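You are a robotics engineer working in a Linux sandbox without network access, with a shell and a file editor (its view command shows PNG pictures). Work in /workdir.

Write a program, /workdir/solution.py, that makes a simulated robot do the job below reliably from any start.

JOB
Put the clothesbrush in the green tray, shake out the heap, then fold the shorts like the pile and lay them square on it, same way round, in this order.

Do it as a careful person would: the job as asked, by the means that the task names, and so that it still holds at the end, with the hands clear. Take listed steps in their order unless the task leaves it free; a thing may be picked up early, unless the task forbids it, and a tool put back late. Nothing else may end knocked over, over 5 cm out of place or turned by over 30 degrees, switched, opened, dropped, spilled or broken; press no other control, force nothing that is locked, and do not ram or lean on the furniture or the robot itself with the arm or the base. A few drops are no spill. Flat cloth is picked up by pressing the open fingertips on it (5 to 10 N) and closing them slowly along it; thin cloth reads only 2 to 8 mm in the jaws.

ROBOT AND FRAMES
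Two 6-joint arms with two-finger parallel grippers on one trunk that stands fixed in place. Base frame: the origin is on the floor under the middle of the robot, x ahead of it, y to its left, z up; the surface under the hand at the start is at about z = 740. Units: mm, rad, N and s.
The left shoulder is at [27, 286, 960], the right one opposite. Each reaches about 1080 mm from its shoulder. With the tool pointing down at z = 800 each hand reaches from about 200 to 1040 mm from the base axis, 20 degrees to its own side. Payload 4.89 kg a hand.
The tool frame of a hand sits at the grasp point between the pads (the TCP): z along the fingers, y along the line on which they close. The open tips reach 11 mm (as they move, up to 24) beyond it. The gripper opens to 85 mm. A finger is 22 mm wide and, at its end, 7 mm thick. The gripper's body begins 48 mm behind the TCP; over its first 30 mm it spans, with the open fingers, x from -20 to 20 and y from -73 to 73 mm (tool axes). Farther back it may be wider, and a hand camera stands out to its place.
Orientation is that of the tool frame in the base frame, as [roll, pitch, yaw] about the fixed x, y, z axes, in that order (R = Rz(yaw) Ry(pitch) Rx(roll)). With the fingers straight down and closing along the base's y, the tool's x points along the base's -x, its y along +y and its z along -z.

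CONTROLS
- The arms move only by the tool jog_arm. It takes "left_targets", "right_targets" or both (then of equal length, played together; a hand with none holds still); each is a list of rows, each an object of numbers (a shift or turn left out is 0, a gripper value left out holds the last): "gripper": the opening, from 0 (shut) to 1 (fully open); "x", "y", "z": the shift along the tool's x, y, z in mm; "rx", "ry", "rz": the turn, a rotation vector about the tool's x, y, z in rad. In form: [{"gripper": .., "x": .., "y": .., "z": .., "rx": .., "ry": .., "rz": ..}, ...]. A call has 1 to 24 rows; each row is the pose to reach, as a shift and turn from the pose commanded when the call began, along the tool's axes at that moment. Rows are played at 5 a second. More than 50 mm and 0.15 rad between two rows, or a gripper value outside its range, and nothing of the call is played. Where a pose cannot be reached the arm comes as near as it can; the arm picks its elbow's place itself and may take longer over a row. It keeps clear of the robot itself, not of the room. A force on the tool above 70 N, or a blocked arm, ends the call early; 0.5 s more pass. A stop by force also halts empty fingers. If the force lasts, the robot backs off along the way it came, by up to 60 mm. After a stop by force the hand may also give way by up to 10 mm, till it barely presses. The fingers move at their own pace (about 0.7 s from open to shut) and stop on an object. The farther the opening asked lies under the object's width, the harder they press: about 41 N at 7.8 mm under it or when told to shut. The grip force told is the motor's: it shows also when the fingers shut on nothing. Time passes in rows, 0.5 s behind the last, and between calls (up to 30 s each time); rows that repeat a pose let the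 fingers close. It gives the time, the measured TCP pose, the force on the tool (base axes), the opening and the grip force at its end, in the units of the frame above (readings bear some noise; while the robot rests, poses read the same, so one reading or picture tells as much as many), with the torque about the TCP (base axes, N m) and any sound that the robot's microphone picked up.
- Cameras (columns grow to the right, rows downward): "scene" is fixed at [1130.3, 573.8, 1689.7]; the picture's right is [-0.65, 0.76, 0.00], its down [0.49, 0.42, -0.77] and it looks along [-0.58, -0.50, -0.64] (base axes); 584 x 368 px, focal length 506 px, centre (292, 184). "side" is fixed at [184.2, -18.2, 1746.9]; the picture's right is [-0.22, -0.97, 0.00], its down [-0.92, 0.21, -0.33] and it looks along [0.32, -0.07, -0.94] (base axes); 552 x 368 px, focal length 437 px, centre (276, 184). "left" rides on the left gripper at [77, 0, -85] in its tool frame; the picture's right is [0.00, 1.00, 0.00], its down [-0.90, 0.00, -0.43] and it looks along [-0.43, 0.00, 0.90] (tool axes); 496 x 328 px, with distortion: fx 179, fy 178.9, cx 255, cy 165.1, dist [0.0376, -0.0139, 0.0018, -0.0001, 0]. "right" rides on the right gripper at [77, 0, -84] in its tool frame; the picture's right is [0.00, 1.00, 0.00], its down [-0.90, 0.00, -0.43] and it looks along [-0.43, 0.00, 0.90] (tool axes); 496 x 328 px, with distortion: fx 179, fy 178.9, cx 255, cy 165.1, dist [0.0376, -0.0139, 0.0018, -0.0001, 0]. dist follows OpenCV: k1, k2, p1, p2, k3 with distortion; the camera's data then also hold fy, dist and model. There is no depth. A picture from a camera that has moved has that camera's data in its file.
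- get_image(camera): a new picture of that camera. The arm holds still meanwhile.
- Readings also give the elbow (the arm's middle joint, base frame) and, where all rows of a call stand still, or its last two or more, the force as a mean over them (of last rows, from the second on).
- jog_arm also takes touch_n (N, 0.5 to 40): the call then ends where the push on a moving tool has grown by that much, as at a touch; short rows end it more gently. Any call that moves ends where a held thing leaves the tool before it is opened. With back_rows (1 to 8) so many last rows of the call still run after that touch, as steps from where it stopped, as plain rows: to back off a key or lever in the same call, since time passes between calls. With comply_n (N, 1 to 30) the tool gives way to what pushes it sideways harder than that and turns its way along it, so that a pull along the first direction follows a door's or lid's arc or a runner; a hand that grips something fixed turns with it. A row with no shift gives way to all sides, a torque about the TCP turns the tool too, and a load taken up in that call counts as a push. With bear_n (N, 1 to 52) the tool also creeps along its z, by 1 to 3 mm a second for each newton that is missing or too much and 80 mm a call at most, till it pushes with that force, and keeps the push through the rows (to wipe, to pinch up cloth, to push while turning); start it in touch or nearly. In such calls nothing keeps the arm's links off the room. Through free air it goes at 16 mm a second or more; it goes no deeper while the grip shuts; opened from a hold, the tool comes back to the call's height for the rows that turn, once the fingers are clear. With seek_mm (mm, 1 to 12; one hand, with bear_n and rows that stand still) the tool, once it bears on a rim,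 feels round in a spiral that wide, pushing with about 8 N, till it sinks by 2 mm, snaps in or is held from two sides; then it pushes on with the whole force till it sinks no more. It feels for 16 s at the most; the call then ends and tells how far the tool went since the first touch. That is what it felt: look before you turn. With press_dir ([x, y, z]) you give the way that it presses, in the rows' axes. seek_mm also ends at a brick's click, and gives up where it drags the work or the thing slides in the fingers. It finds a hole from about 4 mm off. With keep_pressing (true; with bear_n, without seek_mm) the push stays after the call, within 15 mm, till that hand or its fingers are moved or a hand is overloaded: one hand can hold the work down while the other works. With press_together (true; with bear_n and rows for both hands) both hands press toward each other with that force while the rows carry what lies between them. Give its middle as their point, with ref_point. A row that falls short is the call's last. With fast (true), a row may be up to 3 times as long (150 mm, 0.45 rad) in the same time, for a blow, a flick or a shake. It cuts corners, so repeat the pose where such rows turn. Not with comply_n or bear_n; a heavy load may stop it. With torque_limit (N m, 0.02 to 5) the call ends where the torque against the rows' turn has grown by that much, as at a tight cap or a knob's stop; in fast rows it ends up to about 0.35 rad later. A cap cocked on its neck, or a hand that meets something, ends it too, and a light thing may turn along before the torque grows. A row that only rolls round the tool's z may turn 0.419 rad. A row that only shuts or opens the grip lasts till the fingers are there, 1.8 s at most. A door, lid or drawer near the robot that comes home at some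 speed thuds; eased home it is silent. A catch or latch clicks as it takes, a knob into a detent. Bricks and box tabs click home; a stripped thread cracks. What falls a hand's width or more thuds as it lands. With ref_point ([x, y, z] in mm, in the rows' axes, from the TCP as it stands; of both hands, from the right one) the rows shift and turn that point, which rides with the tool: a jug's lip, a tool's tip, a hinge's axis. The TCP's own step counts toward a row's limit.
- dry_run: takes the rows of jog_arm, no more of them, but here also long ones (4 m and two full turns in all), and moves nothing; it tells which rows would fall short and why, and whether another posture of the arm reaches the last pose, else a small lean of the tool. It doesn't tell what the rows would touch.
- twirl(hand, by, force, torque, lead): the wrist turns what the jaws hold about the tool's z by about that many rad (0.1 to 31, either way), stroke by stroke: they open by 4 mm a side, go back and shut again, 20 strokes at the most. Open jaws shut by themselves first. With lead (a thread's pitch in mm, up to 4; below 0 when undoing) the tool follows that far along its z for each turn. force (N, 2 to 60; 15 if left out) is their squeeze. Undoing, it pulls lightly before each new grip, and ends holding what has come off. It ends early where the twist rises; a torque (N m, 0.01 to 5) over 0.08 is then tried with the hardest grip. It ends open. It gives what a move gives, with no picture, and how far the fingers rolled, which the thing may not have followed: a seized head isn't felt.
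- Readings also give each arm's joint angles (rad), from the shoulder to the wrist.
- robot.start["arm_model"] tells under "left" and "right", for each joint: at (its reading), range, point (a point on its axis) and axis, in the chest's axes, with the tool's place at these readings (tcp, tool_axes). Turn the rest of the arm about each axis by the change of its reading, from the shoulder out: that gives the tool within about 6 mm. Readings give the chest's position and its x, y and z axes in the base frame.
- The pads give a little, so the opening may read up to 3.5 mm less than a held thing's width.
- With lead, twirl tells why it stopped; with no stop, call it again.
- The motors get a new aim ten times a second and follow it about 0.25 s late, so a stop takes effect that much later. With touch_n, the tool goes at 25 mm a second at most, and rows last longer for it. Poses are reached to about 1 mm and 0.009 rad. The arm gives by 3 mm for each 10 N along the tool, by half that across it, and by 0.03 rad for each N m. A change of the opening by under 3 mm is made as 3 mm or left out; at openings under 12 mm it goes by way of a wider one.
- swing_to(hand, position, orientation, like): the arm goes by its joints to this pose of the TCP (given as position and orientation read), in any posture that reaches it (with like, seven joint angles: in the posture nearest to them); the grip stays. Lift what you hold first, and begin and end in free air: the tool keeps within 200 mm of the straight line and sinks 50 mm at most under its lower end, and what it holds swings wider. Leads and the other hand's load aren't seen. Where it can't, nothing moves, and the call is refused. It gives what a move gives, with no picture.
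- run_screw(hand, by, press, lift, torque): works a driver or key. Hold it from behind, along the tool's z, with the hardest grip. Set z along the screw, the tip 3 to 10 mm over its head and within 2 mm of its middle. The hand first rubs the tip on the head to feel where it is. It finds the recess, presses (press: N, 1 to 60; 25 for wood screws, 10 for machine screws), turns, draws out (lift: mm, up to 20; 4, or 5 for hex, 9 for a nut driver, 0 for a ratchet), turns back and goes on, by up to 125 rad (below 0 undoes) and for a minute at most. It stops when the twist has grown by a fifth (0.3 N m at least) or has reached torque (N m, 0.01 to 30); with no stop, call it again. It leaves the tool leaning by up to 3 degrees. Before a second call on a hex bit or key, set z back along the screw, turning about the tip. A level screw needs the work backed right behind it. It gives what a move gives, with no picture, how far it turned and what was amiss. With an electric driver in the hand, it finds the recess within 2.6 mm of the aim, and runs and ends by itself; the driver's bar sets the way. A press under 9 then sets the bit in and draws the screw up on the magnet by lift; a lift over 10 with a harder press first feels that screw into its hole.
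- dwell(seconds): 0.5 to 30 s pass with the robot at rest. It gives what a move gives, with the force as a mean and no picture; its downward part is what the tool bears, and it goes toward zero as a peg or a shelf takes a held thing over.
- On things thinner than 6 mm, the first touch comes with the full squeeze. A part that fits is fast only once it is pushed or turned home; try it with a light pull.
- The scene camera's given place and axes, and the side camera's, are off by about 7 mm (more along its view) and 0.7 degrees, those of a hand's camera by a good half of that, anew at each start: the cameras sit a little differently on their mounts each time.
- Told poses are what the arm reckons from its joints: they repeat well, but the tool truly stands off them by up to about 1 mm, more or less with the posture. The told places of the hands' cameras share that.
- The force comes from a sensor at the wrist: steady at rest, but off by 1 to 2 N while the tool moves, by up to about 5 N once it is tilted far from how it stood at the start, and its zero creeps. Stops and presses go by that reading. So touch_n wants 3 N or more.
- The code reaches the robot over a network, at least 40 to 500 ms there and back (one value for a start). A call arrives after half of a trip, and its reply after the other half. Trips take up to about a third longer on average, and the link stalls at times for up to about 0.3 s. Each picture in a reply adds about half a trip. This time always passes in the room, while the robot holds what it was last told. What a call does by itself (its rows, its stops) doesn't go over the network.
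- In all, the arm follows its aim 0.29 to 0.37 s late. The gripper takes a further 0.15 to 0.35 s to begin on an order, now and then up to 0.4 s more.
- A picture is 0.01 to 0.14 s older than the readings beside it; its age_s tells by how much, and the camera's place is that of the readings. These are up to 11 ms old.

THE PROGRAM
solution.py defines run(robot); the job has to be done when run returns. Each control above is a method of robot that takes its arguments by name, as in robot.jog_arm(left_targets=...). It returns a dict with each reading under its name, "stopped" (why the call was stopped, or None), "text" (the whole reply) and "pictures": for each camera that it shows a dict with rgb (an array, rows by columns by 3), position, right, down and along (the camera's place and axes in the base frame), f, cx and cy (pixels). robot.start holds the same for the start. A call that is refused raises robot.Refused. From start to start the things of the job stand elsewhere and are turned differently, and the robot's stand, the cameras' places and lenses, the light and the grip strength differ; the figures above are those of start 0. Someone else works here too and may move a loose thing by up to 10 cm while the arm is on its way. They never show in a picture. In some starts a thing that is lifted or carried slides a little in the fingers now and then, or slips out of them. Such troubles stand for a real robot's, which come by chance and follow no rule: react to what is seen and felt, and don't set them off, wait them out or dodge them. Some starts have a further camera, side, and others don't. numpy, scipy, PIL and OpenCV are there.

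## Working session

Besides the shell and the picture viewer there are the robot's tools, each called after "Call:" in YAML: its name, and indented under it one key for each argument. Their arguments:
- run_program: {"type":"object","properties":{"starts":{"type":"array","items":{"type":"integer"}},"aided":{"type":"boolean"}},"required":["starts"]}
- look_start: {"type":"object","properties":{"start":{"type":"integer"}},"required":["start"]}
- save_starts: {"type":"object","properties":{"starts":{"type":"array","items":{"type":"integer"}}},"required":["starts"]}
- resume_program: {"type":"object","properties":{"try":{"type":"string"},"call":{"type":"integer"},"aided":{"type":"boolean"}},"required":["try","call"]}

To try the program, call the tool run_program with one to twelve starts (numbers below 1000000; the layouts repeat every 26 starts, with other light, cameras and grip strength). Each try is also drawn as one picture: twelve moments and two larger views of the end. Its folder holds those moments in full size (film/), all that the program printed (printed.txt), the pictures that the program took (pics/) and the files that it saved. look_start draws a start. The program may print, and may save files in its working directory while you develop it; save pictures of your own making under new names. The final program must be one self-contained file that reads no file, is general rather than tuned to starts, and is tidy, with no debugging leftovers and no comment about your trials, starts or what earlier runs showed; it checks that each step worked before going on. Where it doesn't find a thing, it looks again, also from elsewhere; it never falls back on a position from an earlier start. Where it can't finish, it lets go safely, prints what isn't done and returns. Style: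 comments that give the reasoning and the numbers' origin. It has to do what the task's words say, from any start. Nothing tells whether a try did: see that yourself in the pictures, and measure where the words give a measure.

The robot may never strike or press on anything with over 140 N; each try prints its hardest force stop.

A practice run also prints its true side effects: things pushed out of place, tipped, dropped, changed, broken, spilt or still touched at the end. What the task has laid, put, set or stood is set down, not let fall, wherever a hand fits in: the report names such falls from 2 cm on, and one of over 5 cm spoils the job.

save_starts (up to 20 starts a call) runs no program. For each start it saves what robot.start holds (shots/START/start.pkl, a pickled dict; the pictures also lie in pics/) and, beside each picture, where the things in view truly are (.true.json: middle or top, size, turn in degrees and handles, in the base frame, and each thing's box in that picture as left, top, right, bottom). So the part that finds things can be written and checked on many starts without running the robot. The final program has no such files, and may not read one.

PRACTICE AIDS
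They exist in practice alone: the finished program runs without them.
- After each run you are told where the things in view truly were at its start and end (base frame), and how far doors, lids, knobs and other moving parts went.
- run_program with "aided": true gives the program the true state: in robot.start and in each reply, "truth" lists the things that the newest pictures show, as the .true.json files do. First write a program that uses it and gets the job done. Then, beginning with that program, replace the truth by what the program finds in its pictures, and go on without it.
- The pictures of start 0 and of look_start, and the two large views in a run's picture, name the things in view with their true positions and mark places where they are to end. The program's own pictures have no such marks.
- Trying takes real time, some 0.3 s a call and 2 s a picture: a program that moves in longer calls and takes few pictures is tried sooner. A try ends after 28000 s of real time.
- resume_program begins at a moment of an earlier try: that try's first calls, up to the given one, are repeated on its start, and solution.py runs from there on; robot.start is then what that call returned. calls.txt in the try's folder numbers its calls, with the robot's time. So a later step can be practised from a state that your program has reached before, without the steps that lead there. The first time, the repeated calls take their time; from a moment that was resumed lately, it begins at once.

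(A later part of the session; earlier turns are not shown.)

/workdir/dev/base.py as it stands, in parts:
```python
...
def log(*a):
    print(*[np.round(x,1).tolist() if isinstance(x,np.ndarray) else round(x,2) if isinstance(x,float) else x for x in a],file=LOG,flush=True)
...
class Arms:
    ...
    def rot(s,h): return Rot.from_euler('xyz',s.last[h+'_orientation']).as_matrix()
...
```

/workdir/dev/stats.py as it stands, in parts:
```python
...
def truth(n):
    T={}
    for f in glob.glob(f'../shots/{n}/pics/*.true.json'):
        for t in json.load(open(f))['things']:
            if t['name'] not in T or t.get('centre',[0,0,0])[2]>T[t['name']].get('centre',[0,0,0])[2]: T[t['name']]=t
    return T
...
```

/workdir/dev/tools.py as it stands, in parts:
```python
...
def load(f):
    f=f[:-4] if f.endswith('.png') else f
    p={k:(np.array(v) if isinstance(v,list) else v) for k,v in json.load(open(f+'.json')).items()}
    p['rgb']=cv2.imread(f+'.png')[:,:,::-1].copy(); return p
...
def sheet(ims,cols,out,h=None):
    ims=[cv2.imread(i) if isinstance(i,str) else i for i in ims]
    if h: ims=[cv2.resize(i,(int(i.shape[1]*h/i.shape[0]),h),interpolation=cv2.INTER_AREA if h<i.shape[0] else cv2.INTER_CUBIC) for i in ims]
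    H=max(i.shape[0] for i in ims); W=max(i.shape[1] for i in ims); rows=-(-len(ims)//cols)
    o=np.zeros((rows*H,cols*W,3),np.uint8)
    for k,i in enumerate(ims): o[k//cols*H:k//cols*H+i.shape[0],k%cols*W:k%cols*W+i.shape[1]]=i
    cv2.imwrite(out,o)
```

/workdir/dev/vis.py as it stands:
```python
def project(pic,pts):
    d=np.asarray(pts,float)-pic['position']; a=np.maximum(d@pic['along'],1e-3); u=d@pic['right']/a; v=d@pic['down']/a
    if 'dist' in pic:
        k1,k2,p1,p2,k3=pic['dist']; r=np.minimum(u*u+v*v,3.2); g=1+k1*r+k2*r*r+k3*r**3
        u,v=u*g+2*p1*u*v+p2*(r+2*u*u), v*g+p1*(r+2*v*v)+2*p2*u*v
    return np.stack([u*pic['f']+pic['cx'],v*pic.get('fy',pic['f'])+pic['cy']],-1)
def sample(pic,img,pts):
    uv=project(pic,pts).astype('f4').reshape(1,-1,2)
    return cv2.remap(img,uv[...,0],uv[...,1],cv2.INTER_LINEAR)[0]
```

View /workdir/v/a.png

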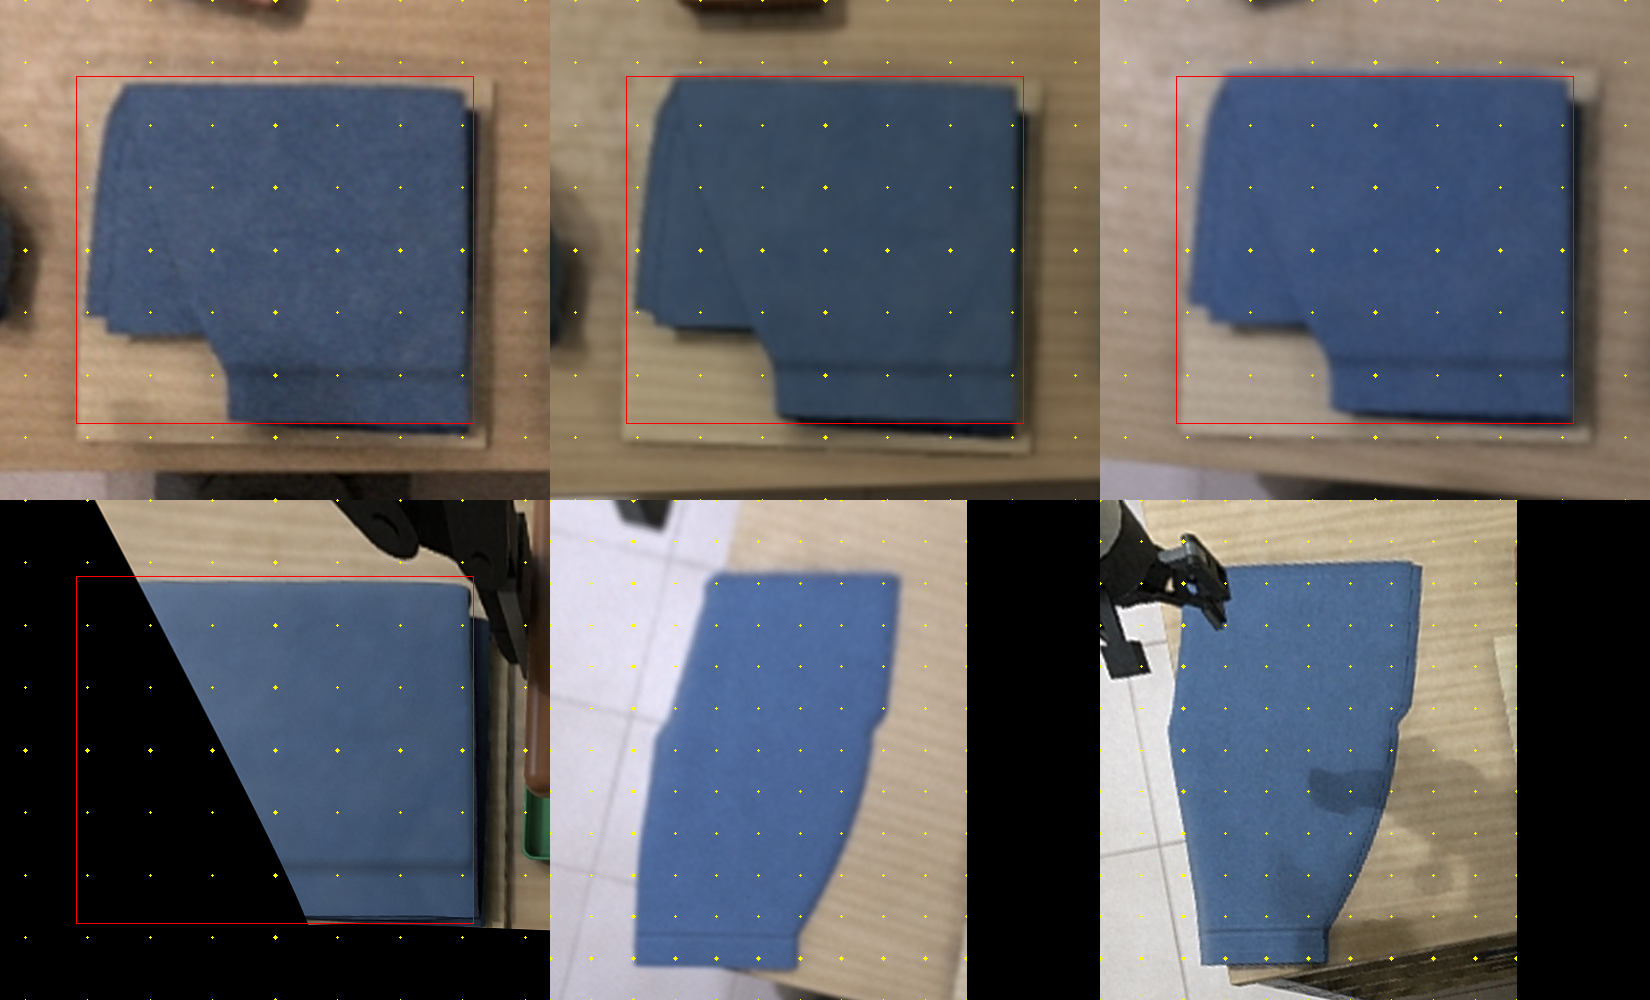

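```bash
cd /workdir/dev; cat > p0_head.py <<'E'
"""Brush into the tray; shake out the shorts, fold them and lay them on the pile.

Lengths are in mm, angles in degrees unless a name says rad, forces in N.
"""
import cv2
import numpy as np
from scipy.optimize import minimize
from scipy.spatial.transform import Rotation

HANDS = ("left", "right")
SIDE = {"left": 1, "right": -1}
UP = np.array([0.0, 0.0, 1.0])
TABLE_Z = 740.0  # from the task


class Trouble(Exception):
    """A step did not work; the caller may clear up and try again."""


class Slipped(Trouble):
    """What a hand carried has left its fingers."""


# ---------------------------------------------------------------- geometry

def unit(v):
    return np.asarray(v, float) / max(np.linalg.norm(v), 1e-9)


def level(p, z=0.0):
    return np.array([p[0], p[1], z], float)


def bearing(v):
    return np.degrees(np.arctan2(v[1], v[0]))


def toward(angle):
    return np.array([np.cos(np.radians(angle)), np.sin(np.radians(angle)), 0.0])


def turn(axis, angle):
    return Rotation.from_rotvec(unit(axis) * np.radians(angle)).as_matrix()


def wrap(angle, period=360.0):
    return (angle + period / 2) % period - period / 2


def other(hand):
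    return HANDS[hand == "left"]


class Place:
    """A level frame: u runs away from the robot, v to its left."""

    def __init__(self, origin, angle):
        self.origin, self.angle = level(origin), float(angle)
        self.u, self.v = toward(angle), toward(angle + 90)

    def at(self, u, v, z=0.0):
        return self.origin + np.multiply.outer(u, self.u) + np.multiply.outer(v, self.v) + z * UP

    def local(self, points):
        return (np.asarray(points)[..., :2] - self.origin[:2]) @ np.array([self.u[:2], self.v[:2]]).T

E
cat > p1_arms.py <<'E'

# -------------------------------------------------------------------- arms

# Link sizes as robot.start["arm_model"] gives them.
BASE = {h: np.array([60.0, 420.0 * SIDE[h], 960.0]) for h in HANDS}
UPPER_ARM, FOREARM, WRIST_ASIDE, WRIST_AHEAD, HAND_LENGTH = 425.0, 392.0, 127.0, 100.0, 242.0
STRETCH = 803.0  # shoulder to wrist with the elbow still 20 degrees from straight
CAMERA = np.array([77.0, 0.0, -85.0])  # in the tool frame, from the task
JAW_WIDTH = 85.0
HAND_DOWN = np.diag([-1.0, 1.0, -1.0])

# Longest shift (mm) and turn (rad) of a row; rows play five a second.
SLOW, STEADY, BRISK, FLICK = (25, 0.10), (45, 0.14), (80, 0.33), (140, 0.42)


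def arm_plane(hand, p):
    """Bearing of the arm's plane when its wrist stands over p."""
    d = level(p) - level(BASE[hand])
    return bearing(d) + SIDE[hand] * np.degrees(np.arcsin(WRIST_ASIDE / max(np.linalg.norm(d), 150)))


def pose_from(hand, p, rot):
    """A pose is position, lean (a level vector, in degrees) and roll from the arm's plane.

    Roll is nearly the last joint's angle, so straight lines between such poses never wind
    the wrist through its stop.
    """
    z = rot[:, 2]
    lean = unit(level(z))[:2] * np.degrees(np.arccos(np.clip(-z[2], -1, 1)))
    rest = rotation_of(hand, np.r_[p, lean, 0.0]).T @ rot
    return np.r_[p, lean, -bearing(rest[:, 0])]


def rotation_of(hand, pose):
    lean = turn([pose[4], -pose[3], 0], np.hypot(pose[3], pose[4]))
    return lean @ turn(UP, arm_plane(hand, pose) + pose[5]) @ HAND_DOWN


def tool_down(camera_side, tilt=0.0):
    """Fingers down, the camera toward that bearing; tilt leans the hand over to that side."""
    return turn(toward(camera_side + 90), tilt) @ turn(UP, camera_side - 180) @ HAND_DOWN


def posture(hand, p, rot):
    """The arm's joints (elbow up) for a tool pose, its stretch and its last joint's angle."""
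    wrist = p - HAND_LENGTH * rot[:, 2]
    ahead = toward(arm_plane(hand, wrist))
    inward = SIDE[hand] * np.cross(ahead, UP)
    link = unit(SIDE[hand] * np.cross(inward, rot[:, 2]))
    knuckle = wrist - WRIST_AHEAD * link
    end = knuckle - WRIST_ASIDE * inward
    out, up = (end - BASE[hand]) @ ahead, end[2] - BASE[hand][2]
    stretch = np.hypot(out, up)
    cosine = (UPPER_ARM**2 + stretch**2 - FOREARM**2) / (2 * UPPER_ARM * stretch)
    rise = np.arctan2(up, out) + np.arccos(np.clip(cosine, -1, 1))
    elbow = BASE[hand] + UPPER_ARM * (np.cos(rise) * ahead + np.sin(rise) * UP)
    return dict(elbow=elbow, end=end, knuckle=knuckle, wrist=wrist, inward=inward, link=link,
                stretch=stretch, twist=np.degrees(np.arccos(np.clip(-link @ rot[:, 0], -1, 1))))


def body(hand, p, rot, gap):
    """The arm as rows of balls (x, y, z, radius): links first, the last 21 are the hand."""
    j = posture(hand, p, rot)
    x, y, z = rot.T
    aside = 138 * j["inward"]
    parts = [(BASE[hand] + aside, j["elbow"] + aside, 62, 9), (j["elbow"] + aside, j["elbow"], 60, 3),
             (j["elbow"], j["end"], 48, 10), (j["end"] - 30 * j["inward"], j["knuckle"], 46, 5),
             (j["knuckle"] - 30 * j["link"], j["wrist"], 46, 5),
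             (j["wrist"] - 30 * z, p - 100 * z, 44, 6), (p - 95 * z + 40 * x, p + rot @ CAMERA, 28, 3)]
    parts += [(p - 70 * z + s * (30 + gap / 3) * y, p + 8 * z + s * (4 + gap / 2) * y, 13, 6) for s in (-1, 1)]
    return np.vstack([np.c_[np.linspace(a, b, n), np.full(n, r)] for a, b, r, n in parts])


def room_between(a, b):
    return (np.linalg.norm(a[:, None, :3] - b[None, :, :3], axis=2) - a[:, None, 3] - b[None, :, 3]).min()


def within_reach(hand, pose):
    """The pose itself, or leaned away from the base just enough for the arm to get there."""
    ahead = toward(arm_plane(hand, pose))[:2]
    for more in range(0, 100, 2):
        leaned = pose + np.r_[0, 0, 0, more * ahead, 0]
        if posture(hand, pose[:3], rotation_of(hand, leaned))["stretch"] <= STRETCH:
            return leaned
    raise Trouble(f"the {hand} hand cannot reach {pose[:3].round()}")


class Arms:
    def __init__(self, robot):
        self.robot, self.now = robot, robot.start

    def position(self, hand):
        return np.array(self.now[hand + "_position"], float)

    def rotation(self, hand):
        return Rotation.from_euler("xyz", self.now[hand + "_orientation"]).as_matrix()

    def pose(self, hand):
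        return pose_from(hand, self.position(hand), self.rotation(hand))

    def shifted(self, hand, by):
        return pose_from(hand, self.position(hand) + by, self.rotation(hand))

    def gap(self, hand):
        return self.now[hand + "_finger_gap"]

    def body(self, hand):
        return body(hand, self.position(hand), self.rotation(hand), self.gap(hand))

    def call(self, **arguments):
        """One jog_arm call. True if it ended at the touch that was asked for."""
        try:
            self.now = self.robot.jog_arm(**arguments)
        except self.robot.Refused as refusal:
            raise Trouble(f"a move was refused: {refusal}")
        stopped = self.now["stopped"]
        if stopped and "left the tool" in stopped:
            raise Slipped(stopped)
        if stopped and not ("touch_n" in arguments and "as much as was asked" in stopped):
            raise Trouble(stopped)
        return bool(stopped)

    def path(self, ways, pace):
        """Rows for both hands through their waypoints, checked for reach and for room."""
        ways = {h: [self.pose(h)] + [within_reach(h, q) for q in np.atleast_2d(w)] for h, w in ways.items()}
        rows = {h: [] for h in ways}
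        for k in range(1, max(map(len, ways.values()))):
            legs = {h: (w[min(k, len(w)) - 1], w[min(k, len(w) - 1)]) for h, w in ways.items()}
            count = 1
            for h, (a, b) in legs.items():
                turns = Rotation.from_matrix([rotation_of(h, within_reach(h, q)) for q in np.linspace(a, b, 7)])
                count = max(count, np.linalg.norm(b[:3] - a[:3]) / pace[0],
                            6 * (turns[:-1].inv() * turns[1:]).magnitude().max() / pace[1])
            for h, (a, b) in legs.items():
                poses = [within_reach(h, q) for q in np.linspace(a, b, int(np.ceil(count)) + 1)[1:]]
                rows[h] += [(q[:3], rotation_of(h, q)) for q in poses]
        least = min(15, room_between(*map(self.body, HANDS)) - 2)
        for k in range(len(next(iter(rows.values())))):
            bodies = [body(h, *rows[h][k], self.gap(h)) if h in rows else self.body(h) for h in HANDS]
            if room_between(*bodies) < least:
                raise Trouble("the arms would meet")
        return rows

    def move(self, pace=STEADY, grip=None, touch=None, **ways):
        """Each named hand goes through its pose or poses. True if it ended at a touch."""
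        rows = self.path(ways, pace)
        options = {"touch_n": touch} if touch else {"fast": True} if pace[0] > 50 else {}
        total = len(next(iter(rows.values())))
        for part in np.array_split(np.arange(total), -(-total // 24)):
            targets = {h + "_targets": [self.row(h, *rows[h][k]) for k in part] for h in rows}
            for h, width in (grip or {}).items():
                targets[h + "_targets"][0]["gripper"] = width / JAW_WIDTH
            grip = None
            if self.call(**targets, **options):
                return True
            for h in rows:
                if np.linalg.norm(self.position(h) - rows[h][part[-1]][0]) > 25:
                    raise Trouble(f"the {h} hand fell short of {rows[h][part[-1]][0].round()}")
        return False

    def row(self, hand, p, rot):
        axes = self.rotation(hand).T
        values = np.r_[axes @ (p - self.position(hand)), Rotation.from_matrix(axes @ rot).as_rotvec()]
        return dict(zip(("x", "y", "z", "rx", "ry", "rz"), map(float, values)))

    def grip(self, hands, width):
        self.call(**{h + "_targets": [{"gripper": width / JAW_WIDTH}] for h in hands})

    def parked(self, hand):
        """Beside the table's near edge, out of the other hand's way and of its view."""
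        return np.r_[380, 470 * SIDE[hand], 1180, 0, 0, 0]

E
cat > p2_sight.py <<'E'

# ------------------------------------------------------------------- sight

# Outlines (u, v) about each thing's middle, measured in pictures from above.
PILE = np.array([(-137, -155), (135, -153), (136, 120), (115, 133), (-52, 150), (-55, 62),
                 (-90, 40), (-137, 37)], float)
TRAY = np.array([(-85, -50), (85, -50), (85, 50), (-85, 50)], float)
BRUSH = np.array([(-60, -20), (60, -20), (60, 20), (-60, 20)], float)
PILE_Z, TRAY_RIM_Z, BRUSH_TOP_Z = TABLE_Z + 41, TABLE_Z + 22, TABLE_Z + 34
# What the open gripper hides of the left half of its own picture, in focal lengths from the centre.
FINGERS = np.array([(-0.31, 0.14), (-0.56, 0.14), (-0.72, 0.40), (-1.15, 0.55), (-1.6, 1.0), (0.05, 1.0),
                    (0.05, 0.68), (-0.48, 0.68), (-0.31, 0.38)])


class View:
    """A picture from a hand camera, as colour maps that can be read at points in the room.

    Colours are logarithms of red/green and blue/green, less those of the table's wood, which
    takes out brightness, shadows and the camera's cast. On that scale the cloth is at
    (-0.40, 0.53), the floor at (-0.10, 0.25), the tray at (-0.79, -0.14) and the brush between
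    (0.22, -0.10) and, where it gleams, (0.05, 0.15).
    """

    def __init__(self, picture, arm=None, wood=None):
        self.picture = picture
        self.eye = np.array(picture["position"], float)
        light = np.log(cv2.GaussianBlur(picture["rgb"].astype(np.float32), (0, 0), 0.7) + 4)
        colour = light[..., ::2] - light[..., 1:2]
        self.clear = self.unhidden(arm)
        self.wood = self.wood_colour(colour) if wood is None else wood
        red, blue = np.moveaxis(colour - self.wood, 2, 0)
        self.maps = {"cloth": np.clip((blue - red) / 0.93, 0, 1),
                     "tray": np.clip(-(red + 0.75 * blue) / 0.8, 0, 1),
                     "brush": np.clip((red + 0.75 * blue) / 0.13, 0, 1),
                     "wood": np.clip(1.4 - np.hypot(red, blue) / 0.14, 0, 1)}

    def pixels(self, points):
        c = self.picture
        d = np.asarray(points, float) - self.eye
        depth = np.maximum(d @ c["along"], 1e-3)
        a, b = d @ c["right"] / depth, d @ c["down"] / depth
        k1, k2, p1, p2, k3 = c.get("dist", (0,) * 5)
        r = np.minimum(a * a + b * b, 3.2)  # the lens model holds only to the picture's corners
        gain = 1 + r * (k1 + r * (k2 + r * k3))
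        a, b = a * gain + 2 * p1 * a * b + p2 * (r + 2 * a * a), b * gain + p1 * (r + 2 * b * b) + 2 * p2 * a * b
        return np.clip(np.stack([a * c["f"] + c["cx"], b * c.get("fy", c["f"]) + c["cy"]], -1), -9e3, 9e3)

    def unhidden(self, arm):
        c = self.picture
        clear = np.zeros(c["rgb"].shape[:2], np.float32)
        clear[2:-2, 2:-2] = 1
        for s in (1, -1):
            cv2.fillPoly(clear, [np.int32(FINGERS * [s, 1] * c["f"] + [c["cx"], c["cy"]])], 0)
        for ball in () if arm is None else arm:
            if (ball[:3] - self.eye) @ c["along"] > 1.5 * ball[3]:
                shell = ball[:3] + 1.5 * ball[3] * np.r_[np.eye(3), -np.eye(3)]
                cv2.fillConvexPoly(clear, cv2.convexHull(np.int32(self.pixels(shell))), 0)
        return clear

    def wood_colour(self, colour):
        """Wood is the warmest colour that fills much of the ground in front of the robot."""
        points = Place([0, 0], 0).at(*np.mgrid[450:1050:10, -450:350:10], TABLE_Z)
        found = self.read(colour, points)[self.read(self.clear, points) > 0.99]
        warmth = found[:, 0] - found[:, 1]
        return np.median(found[abs(warmth - np.percentile(warmth, 70)) < 0.12], axis=0)

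    def read(self, image, points):
        at = self.pixels(points).astype(np.float32)
        found = cv2.remap(image, at.reshape(-1, at.shape[-2], 2), None, cv2.INTER_LINEAR)
        return found.reshape(at.shape[:-1] + image.shape[2:])


def shows(views, kind, points):
    """How much the points look like that kind (0 to 1), and whether any view sees them.

    Views count by how squarely they look down, since slanting ones smear what stands high.
    """
    total = weight = 0
    for view in views:
        d = view.eye - points
        w = (view.read(view.clear, points) > 0.99) * (d[..., 2] / np.linalg.norm(d, axis=-1)) ** 8
        total, weight = total + w * view.read(view.maps[kind], points), weight + w
    return (total / np.maximum(weight, 1e-12)).astype(np.float32), weight > 0


def rim_of(outline, spacing=6.0):
    """Evenly spaced points on an anticlockwise outline, and their outward normals."""
    points, normals = [], []
    for a, b in zip(outline, np.roll(outline, -1, axis=0)):
        count = max(int(np.linalg.norm(b - a) / spacing), 1)
        points += [a + (b - a) * (k + 0.5) / count for k in range(count)]
        normals += [unit([b[1] - a[1], a[0] - b[0]])] * count
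    return np.array(points), np.array(normals)


def inside(outline, points, margin=0.0):
    """Which of the points (u, v) lie in the outline, grown by the margin."""
    low = outline.min(0) - abs(margin) - 4
    image = np.zeros(np.int32(np.ptp(outline, axis=0) + 2 * abs(margin) + 9)[::-1], np.uint8)
    corners = [np.int32(np.round(outline - low))]
    cv2.fillPoly(image, corners, 1)
    if margin:
        cv2.polylines(image, corners, True, int(margin > 0), int(2 * abs(margin)))
    cell = np.clip(np.int32(np.round(points - low)), 0, np.array(image.shape[::-1]) - 1)
    return image[cell[..., 1], cell[..., 0]] > 0


def contrast(views, kind, outline, z, place, band):
    """Mean step of the colour across an outline laid at the place, where both sides are seen."""
    points, normals = rim_of(outline)
    across = points + np.multiply.outer([-1, -0.4, 0.4, 1], band * normals)
    value, seen = shows(views, kind, place.at(across[..., 0], across[..., 1], z))
    return float(((value[:2].mean(0) - value[2:].mean(0)) * seen.all(0)).mean())


def find(views, kind, outline, z, near, radius, angles, allowed=None):
    """Where a flat shape of that colour lies at height z: its place and its contrast (0 to 1)."""
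    size = np.linalg.norm(outline, axis=1).max()
    step = max(size / 35, 3.0)
    cells = np.arange(-radius - size, radius + size, step)
    points = Place(near, 0).at(*np.meshgrid(cells, cells, indexing="ij"), z)
    value, seen = shows(views, kind, points)
    if allowed is not None:
        value *= allowed(points)
    reach = np.arange(-int(size / step) - 5, int(size / step) + 6) * step
    patch = Place([0, 0], 0).at(*np.meshgrid(reach, reach, indexing="ij"))
    best = (-np.inf,)
    for angle in angles:
        local = Place([0, 0], angle).local(patch)
        core = inside(outline, local)
        ring = inside(outline, local, 4 * step) & ~core
        kernel = np.float32(core / core.sum() - ring / ring.sum())
        score = cv2.filter2D(value, -1, kernel, borderType=cv2.BORDER_CONSTANT)
        score[np.linalg.norm(points[..., :2] - near[:2], axis=-1) > radius] = -1
        cell = np.unravel_index(score.argmax(), score.shape)
        if score[cell] > best[0]:
            best = score[cell], np.r_[points[cell][:2], angle]
    # A band two pixels wide on each side spans the blur of an edge.
    band = 2 * min(np.linalg.norm(v.eye - level(best[1], z)) / v.picture["f"] for v in views) + 1
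    fit = minimize(lambda q: -contrast(views, kind, outline, z, Place(q, q[2]), band), best[1],
                   method="Nelder-Mead",
                   options=dict(initial_simplex=best[1] + np.r_[np.zeros((1, 3)), np.diag([4, 4, 250 / size])],
                                xatol=0.3, fatol=1e-3))
    return Place(fit.x, fit.x[2]), float(best[0])


def find_table(views, pile):
    """The table as a place on its near edge in front of the pile, and v of its left edge."""
    def step_in_wood(points, outward):
        value, seen = shows(views, "wood", points + np.multiply.outer([-14, -6, 6, 14], outward)[:, None])
        return ((value[:2].mean(0) - value[2:].mean(0)) * seen.all(0)).mean()

    along = np.arange(-450.0, 450, 10)
    edges = [Place(pile.at(-back, 0), pile.angle + skew) for back in range(150, 330, 4) for skew in range(-12, 13)]
    table = max(edges, key=lambda e: step_in_wood(e.at(0 * along, along, TABLE_Z), -e.u))
    along = np.arange(0.0, 780, 10)
    left = max(range(250, 900, 4), key=lambda v: step_in_wood(table.at(along, 0 * along + v, TABLE_Z), table.v))
    return table, float(left)

E
cat > t_survey.py <<'E'
import time,sys
from stats import truth
from tools import *
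exec(open('p0_head.py').read()+open('p1_arms.py').read()+open('p2_sight.py').read())
ims=[]
for n in (0,2,11,17,21):
    d=f'../runs/010_start{n}/pics/'; T=truth(n); t0=time.time()
    vs=[View(load(d+'002_left')),View(load(d+'003_right'))]
    pile,s=find(vs,'cloth',PILE,PILE_Z-3,np.array([600,0,0.]),450,range(-72,73,6)); t1=time.time()
    print(n,'pile',pile.origin.round(),round(pile.angle,1),round(s,2),T['folded blue shorts']['centre'],T['folded blue shorts']['yaw']-90)
    table,left=find_table(vs,pile); print(' table',table.origin.round(),table.angle,table.at(0,left).round()); t2=time.time()
    ok=lambda p:(lambda l:(l[...,0]>5)&(l[...,0]<790)&(l[...,1]<left-10)&(l[...,1]>left-1150))(table.local(p))
    for k,o,z,nm in (('tray',TRAY,TRAY_RIM_Z,'green tray'),('brush',BRUSH,BRUSH_TOP_Z-4,'clothesbrush')):
        p,s=find(vs,k,o,z,np.array([650,-100,0.]),600,range(-90,90,12),ok); print(' ',k,p.origin.round(),round(p.angle),round(s,2),T[nm]['centre'],T[nm]['yaw'])
    print(' time',t1-t0,t2-t1,time.time()-t2)
    try:
        v=View(load(d+'007_right'),wood=vs[1].wood); p,s=find([v],'brush',BRUSH,BRUSH_TOP_Z-2,p.origin,150,range(-90,90,12),ok); print('  close',p.origin.round(),round(p.angle),round(s,2))
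    except Exception as e: print(e)
    if n in (0,11): ims+=[np.uint8(255*np.dstack([v.maps['cloth'],v.maps['wood'],v.maps['brush']])*(.5+.5*v.clear[...,None])) for v in vs+[v]]
sheet(ims,3,'../v/a.png')
import pickle
s=pickle.load(open('../shots/3/start.pkl','rb')); A=Arms(type('R',(),{'start':s}))
for h in HANDS: print(posture(h,A.position(h),A.rotation(h)),s[h+'_elbow'],np.degrees(s[h+'_joint angles']),A.pose(h))
print(tool_down(180,20).round(2))
E
python3 t_survey.py
```

```text
0 pile [ 476. -136.    0.] -0.7 0.77 [481.0, -135.0, 773.0] 0.0
 table [ 270. -133.    0.] -3.7424188732775048 [306. 407.   0.]
  tray [ 405. -414.    0.] 3 0.77 [411.0, -414.0, 751.0] 93.0
  brush [711. -82.   0.] 73 0.58 [715.0, -83.0, 757.0] 73.0
 time 0.17530298233032227 0.3766050338745117 0.6565158367156982
  close [713. -83.   0.] 73 0.71
2 pile [ 638. -182.    0.] -3.7 0.75 [641.0, -182.0, 773.0] -2.0
 table [ 336. -162.    0.] -0.7472748173578969 [343. 348.   0.]
  tray [ 615. -461.    0.] -3 0.76 [617.0, -463.0, 751.0] 87.0
  brush [ 865. -128.    0.] -92 0.61 [863.0, -130.0, 757.0] 89.0
 time 0.22275352478027344 0.30146312713623047 0.6409053802490234
  close [ 862. -127.    0.] -91 0.79
11 pile [ 548. -107.    0.] 3.8 0.7 [545.0, -103.0, 773.0] 5.0
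 table [ 307. -123.    0.] -3.2471626674205316 [327. 230.   0.]
  tray [ 522. -407.    0.] -14 0.72 [517.0, -404.0, 751.0] 76.0
  brush [760. -11.   0.] -66 0.4 [780.0, -10.0, 757.0] 115.0
 time 0.20697593688964844 0.3066534996032715 0.6692848205566406
  close [783. -14.   0.] -65 0.82
17 pile [619. -67.   0.] 1.0 0.74 [626.0, -61.0, 773.0] 2.0
 table [333. -72.   0.] -0.9500177521298114 [343. 498.   0.]
  tray [ 623. -308.    0.] 0 0.7 [629.0, -305.0, 751.0] 90.0
  brush [367. 430.   0.] -99 0.29 [861.0, 15.0, 757.0] 68.0
 time 0.16903352737426758 0.302992582321167 0.6528167724609375
  close [220. 402.   0.] -90 0.0
21 pile [ 527. -103.    0.] -0.8 0.77 [530.0, -98.0, 773.0] 0.0
 table [ 293. -100.    0.] -1.840406979727088 [310. 450.   0.]
  tray [ 454. -362.    0.] 0 0.74 [456.0, -361.0, 751.0] 90.0
  brush [751. -10.   0.] -90 0.54 [754.0, -10.0, 757.0] 93.0
 time 0.1702733039855957 0.30376267433166504 0.6254944801330566
  close [753.  -9.   0.] -87 0.73
{'elbow': array([ 125.6 ,  430.34, 1379.78]), 'end': array([ 504.35,  490.03, 1298.21]), 'knuckle': array([ 524.12,  364.58, 1298.21]), 'wrist': array([ 622.9 ,  380.14, 1298.2 ]), 'inward': array([ 0.16, -0.99,  0.  ]), 'link': array([ 0.99,  0.16, -0.  ]), 'stretch': np.float64(562.7921270939524), 'twist': np.float64(8.989890651409276)} [125.0, 424.0, 1380.0] [ -9.68   8.82   0.    93.28 102.1   90.01  -9.68] [ 622.9   380.   1056.2    -0.     -0.03   -8.98]
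{'elbow': array([ 139.89, -410.87, 1377.32]), 'end': array([ 496.87, -370.08, 1220.59]), 'knuckle': array([ 482.45, -243.9 , 1220.59]), 'wrist': array([ 581.8 , -232.54, 1220.6 ]), 'inward': array([-0.11,  0.99, -0.  ]), 'link': array([0.99, 0.11, 0.  ]), 'stretch': np.float64(511.1293641598229), 'twist': np.float64(6.4959983411784785)} [138.0, -404.9, 1378.0] [  5.79  10.71   0.   102.79 113.5   90.01   5.9 ] [ 581.8  -232.4   978.6    -0.      0.03   -6.51]
[[-0.94  0.    0.34]
 [-0.    1.   -0.  ]
 [-0.34 -0.   -0.94]]
```

View /workdir/v/a.png

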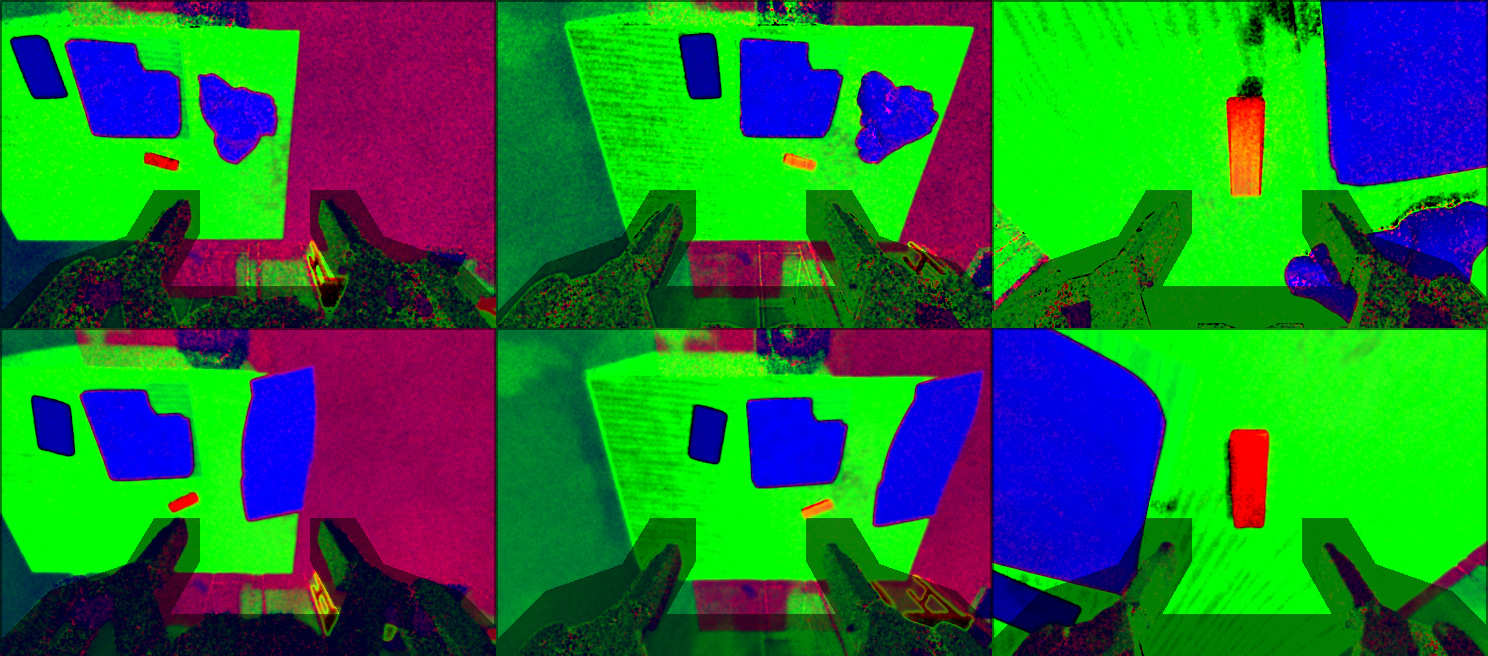

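```bash
cd /workdir/dev; python3 - <<'E'
s=open('p2_sight.py').read()
s=s.replace('''        self.maps = {"cloth": np.clip((blue - red) / 0.93, 0, 1),''','''        wooden = np.clip(1.4 - np.hypot(red, blue) / 0.14, 0, 1)
        # The floor under the table takes on the wood's colour, but is less than half as bright.
        lit = light[..., 1] - np.percentile(light[..., 1][wooden * self.clear >= (wooden * self.clear).max()], 60)
        self.maps = {"cloth": np.clip(np.minimum((blue - red) / 0.93, blue / 0.4), 0, 1),''')
s=s.replace('''"wood": np.clip(1.4 - np.hypot(red, blue) / 0.14, 0, 1)}''','''"wood": wooden * np.clip(1.1 + lit / 0.8, 0, 1)}''')
open('p2_sight.py','w').write(s)
E
python3 t_survey.py | head -28
```

```text
0 pile [ 477. -136.    0.] -0.8 0.77 [481.0, -135.0, 773.0] 0.0
 table [ 295. -134.    0.] -0.821055393795661 [302. 396.   0.]
  tray [ 405. -414.    0.] 3 0.77 [411.0, -414.0, 751.0] 93.0
  brush [711. -82.   0.] 73 0.58 [715.0, -83.0, 757.0] 73.0
 time 0.16588950157165527 0.3002655506134033 0.6505019664764404
  close [713. -83.   0.] 73 0.71
2 pile [ 638. -182.    0.] -3.8 0.75 [641.0, -182.0, 773.0] -2.0
 table [ 448. -169.    0.] 0.17153607046901076 [447. 341.   0.]
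  tray [ 615. -461.    0.] -3 0.76 [617.0, -463.0, 751.0] 87.0
  brush [ 865. -128.    0.] -92 0.61 [863.0, -130.0, 757.0] 89.0
 time 0.17106986045837402 0.2946178913116455 0.6066148281097412
  close [ 862. -127.    0.] -91 0.79
11 pile [ 549. -107.    0.] 3.6 0.7 [545.0, -103.0, 773.0] 5.0
 table [ 343. -120.    0.] 1.617601381346288 [334. 198.   0.]
  tray [ 522. -407.    0.] -14 0.72 [517.0, -404.0, 751.0] 76.0
  brush [760. -11.   0.] -66 0.4 [780.0, -10.0, 757.0] 115.0
 time 0.15645241737365723 0.2967684268951416 0.6174736022949219
  close [783. -14.   0.] -65 0.82
17 pile [620. -67.   0.] 1.1 0.74 [626.0, -61.0, 773.0] 2.0
 table [446. -70.   0.] 0.10976161529427086 [444. 492.   0.]
  tray [ 623. -308.    0.] 0 0.7 [629.0, -305.0, 751.0] 90.0
  brush [1222. -165.    0.] -95 0.3 [861.0, 15.0, 757.0] 68.0
 time 0.17178845405578613 0.35138869285583496 0.6835224628448486
  close [1179.  -57.    0.] -89 0.12
21 pile [ 527. -103.    0.] -0.8 0.77 [530.0, -98.0, 773.0] 0.0
 table [ 349. -101.    0.] -0.8404069797270882 [357. 441.   0.]
  tray [ 454. -362.    0.] 0 0.74 [456.0, -361.0, 751.0] 90.0
  brush [751. -10.   0.] -90 0.54 [754.0, -10.0, 757.0] 93.0
```

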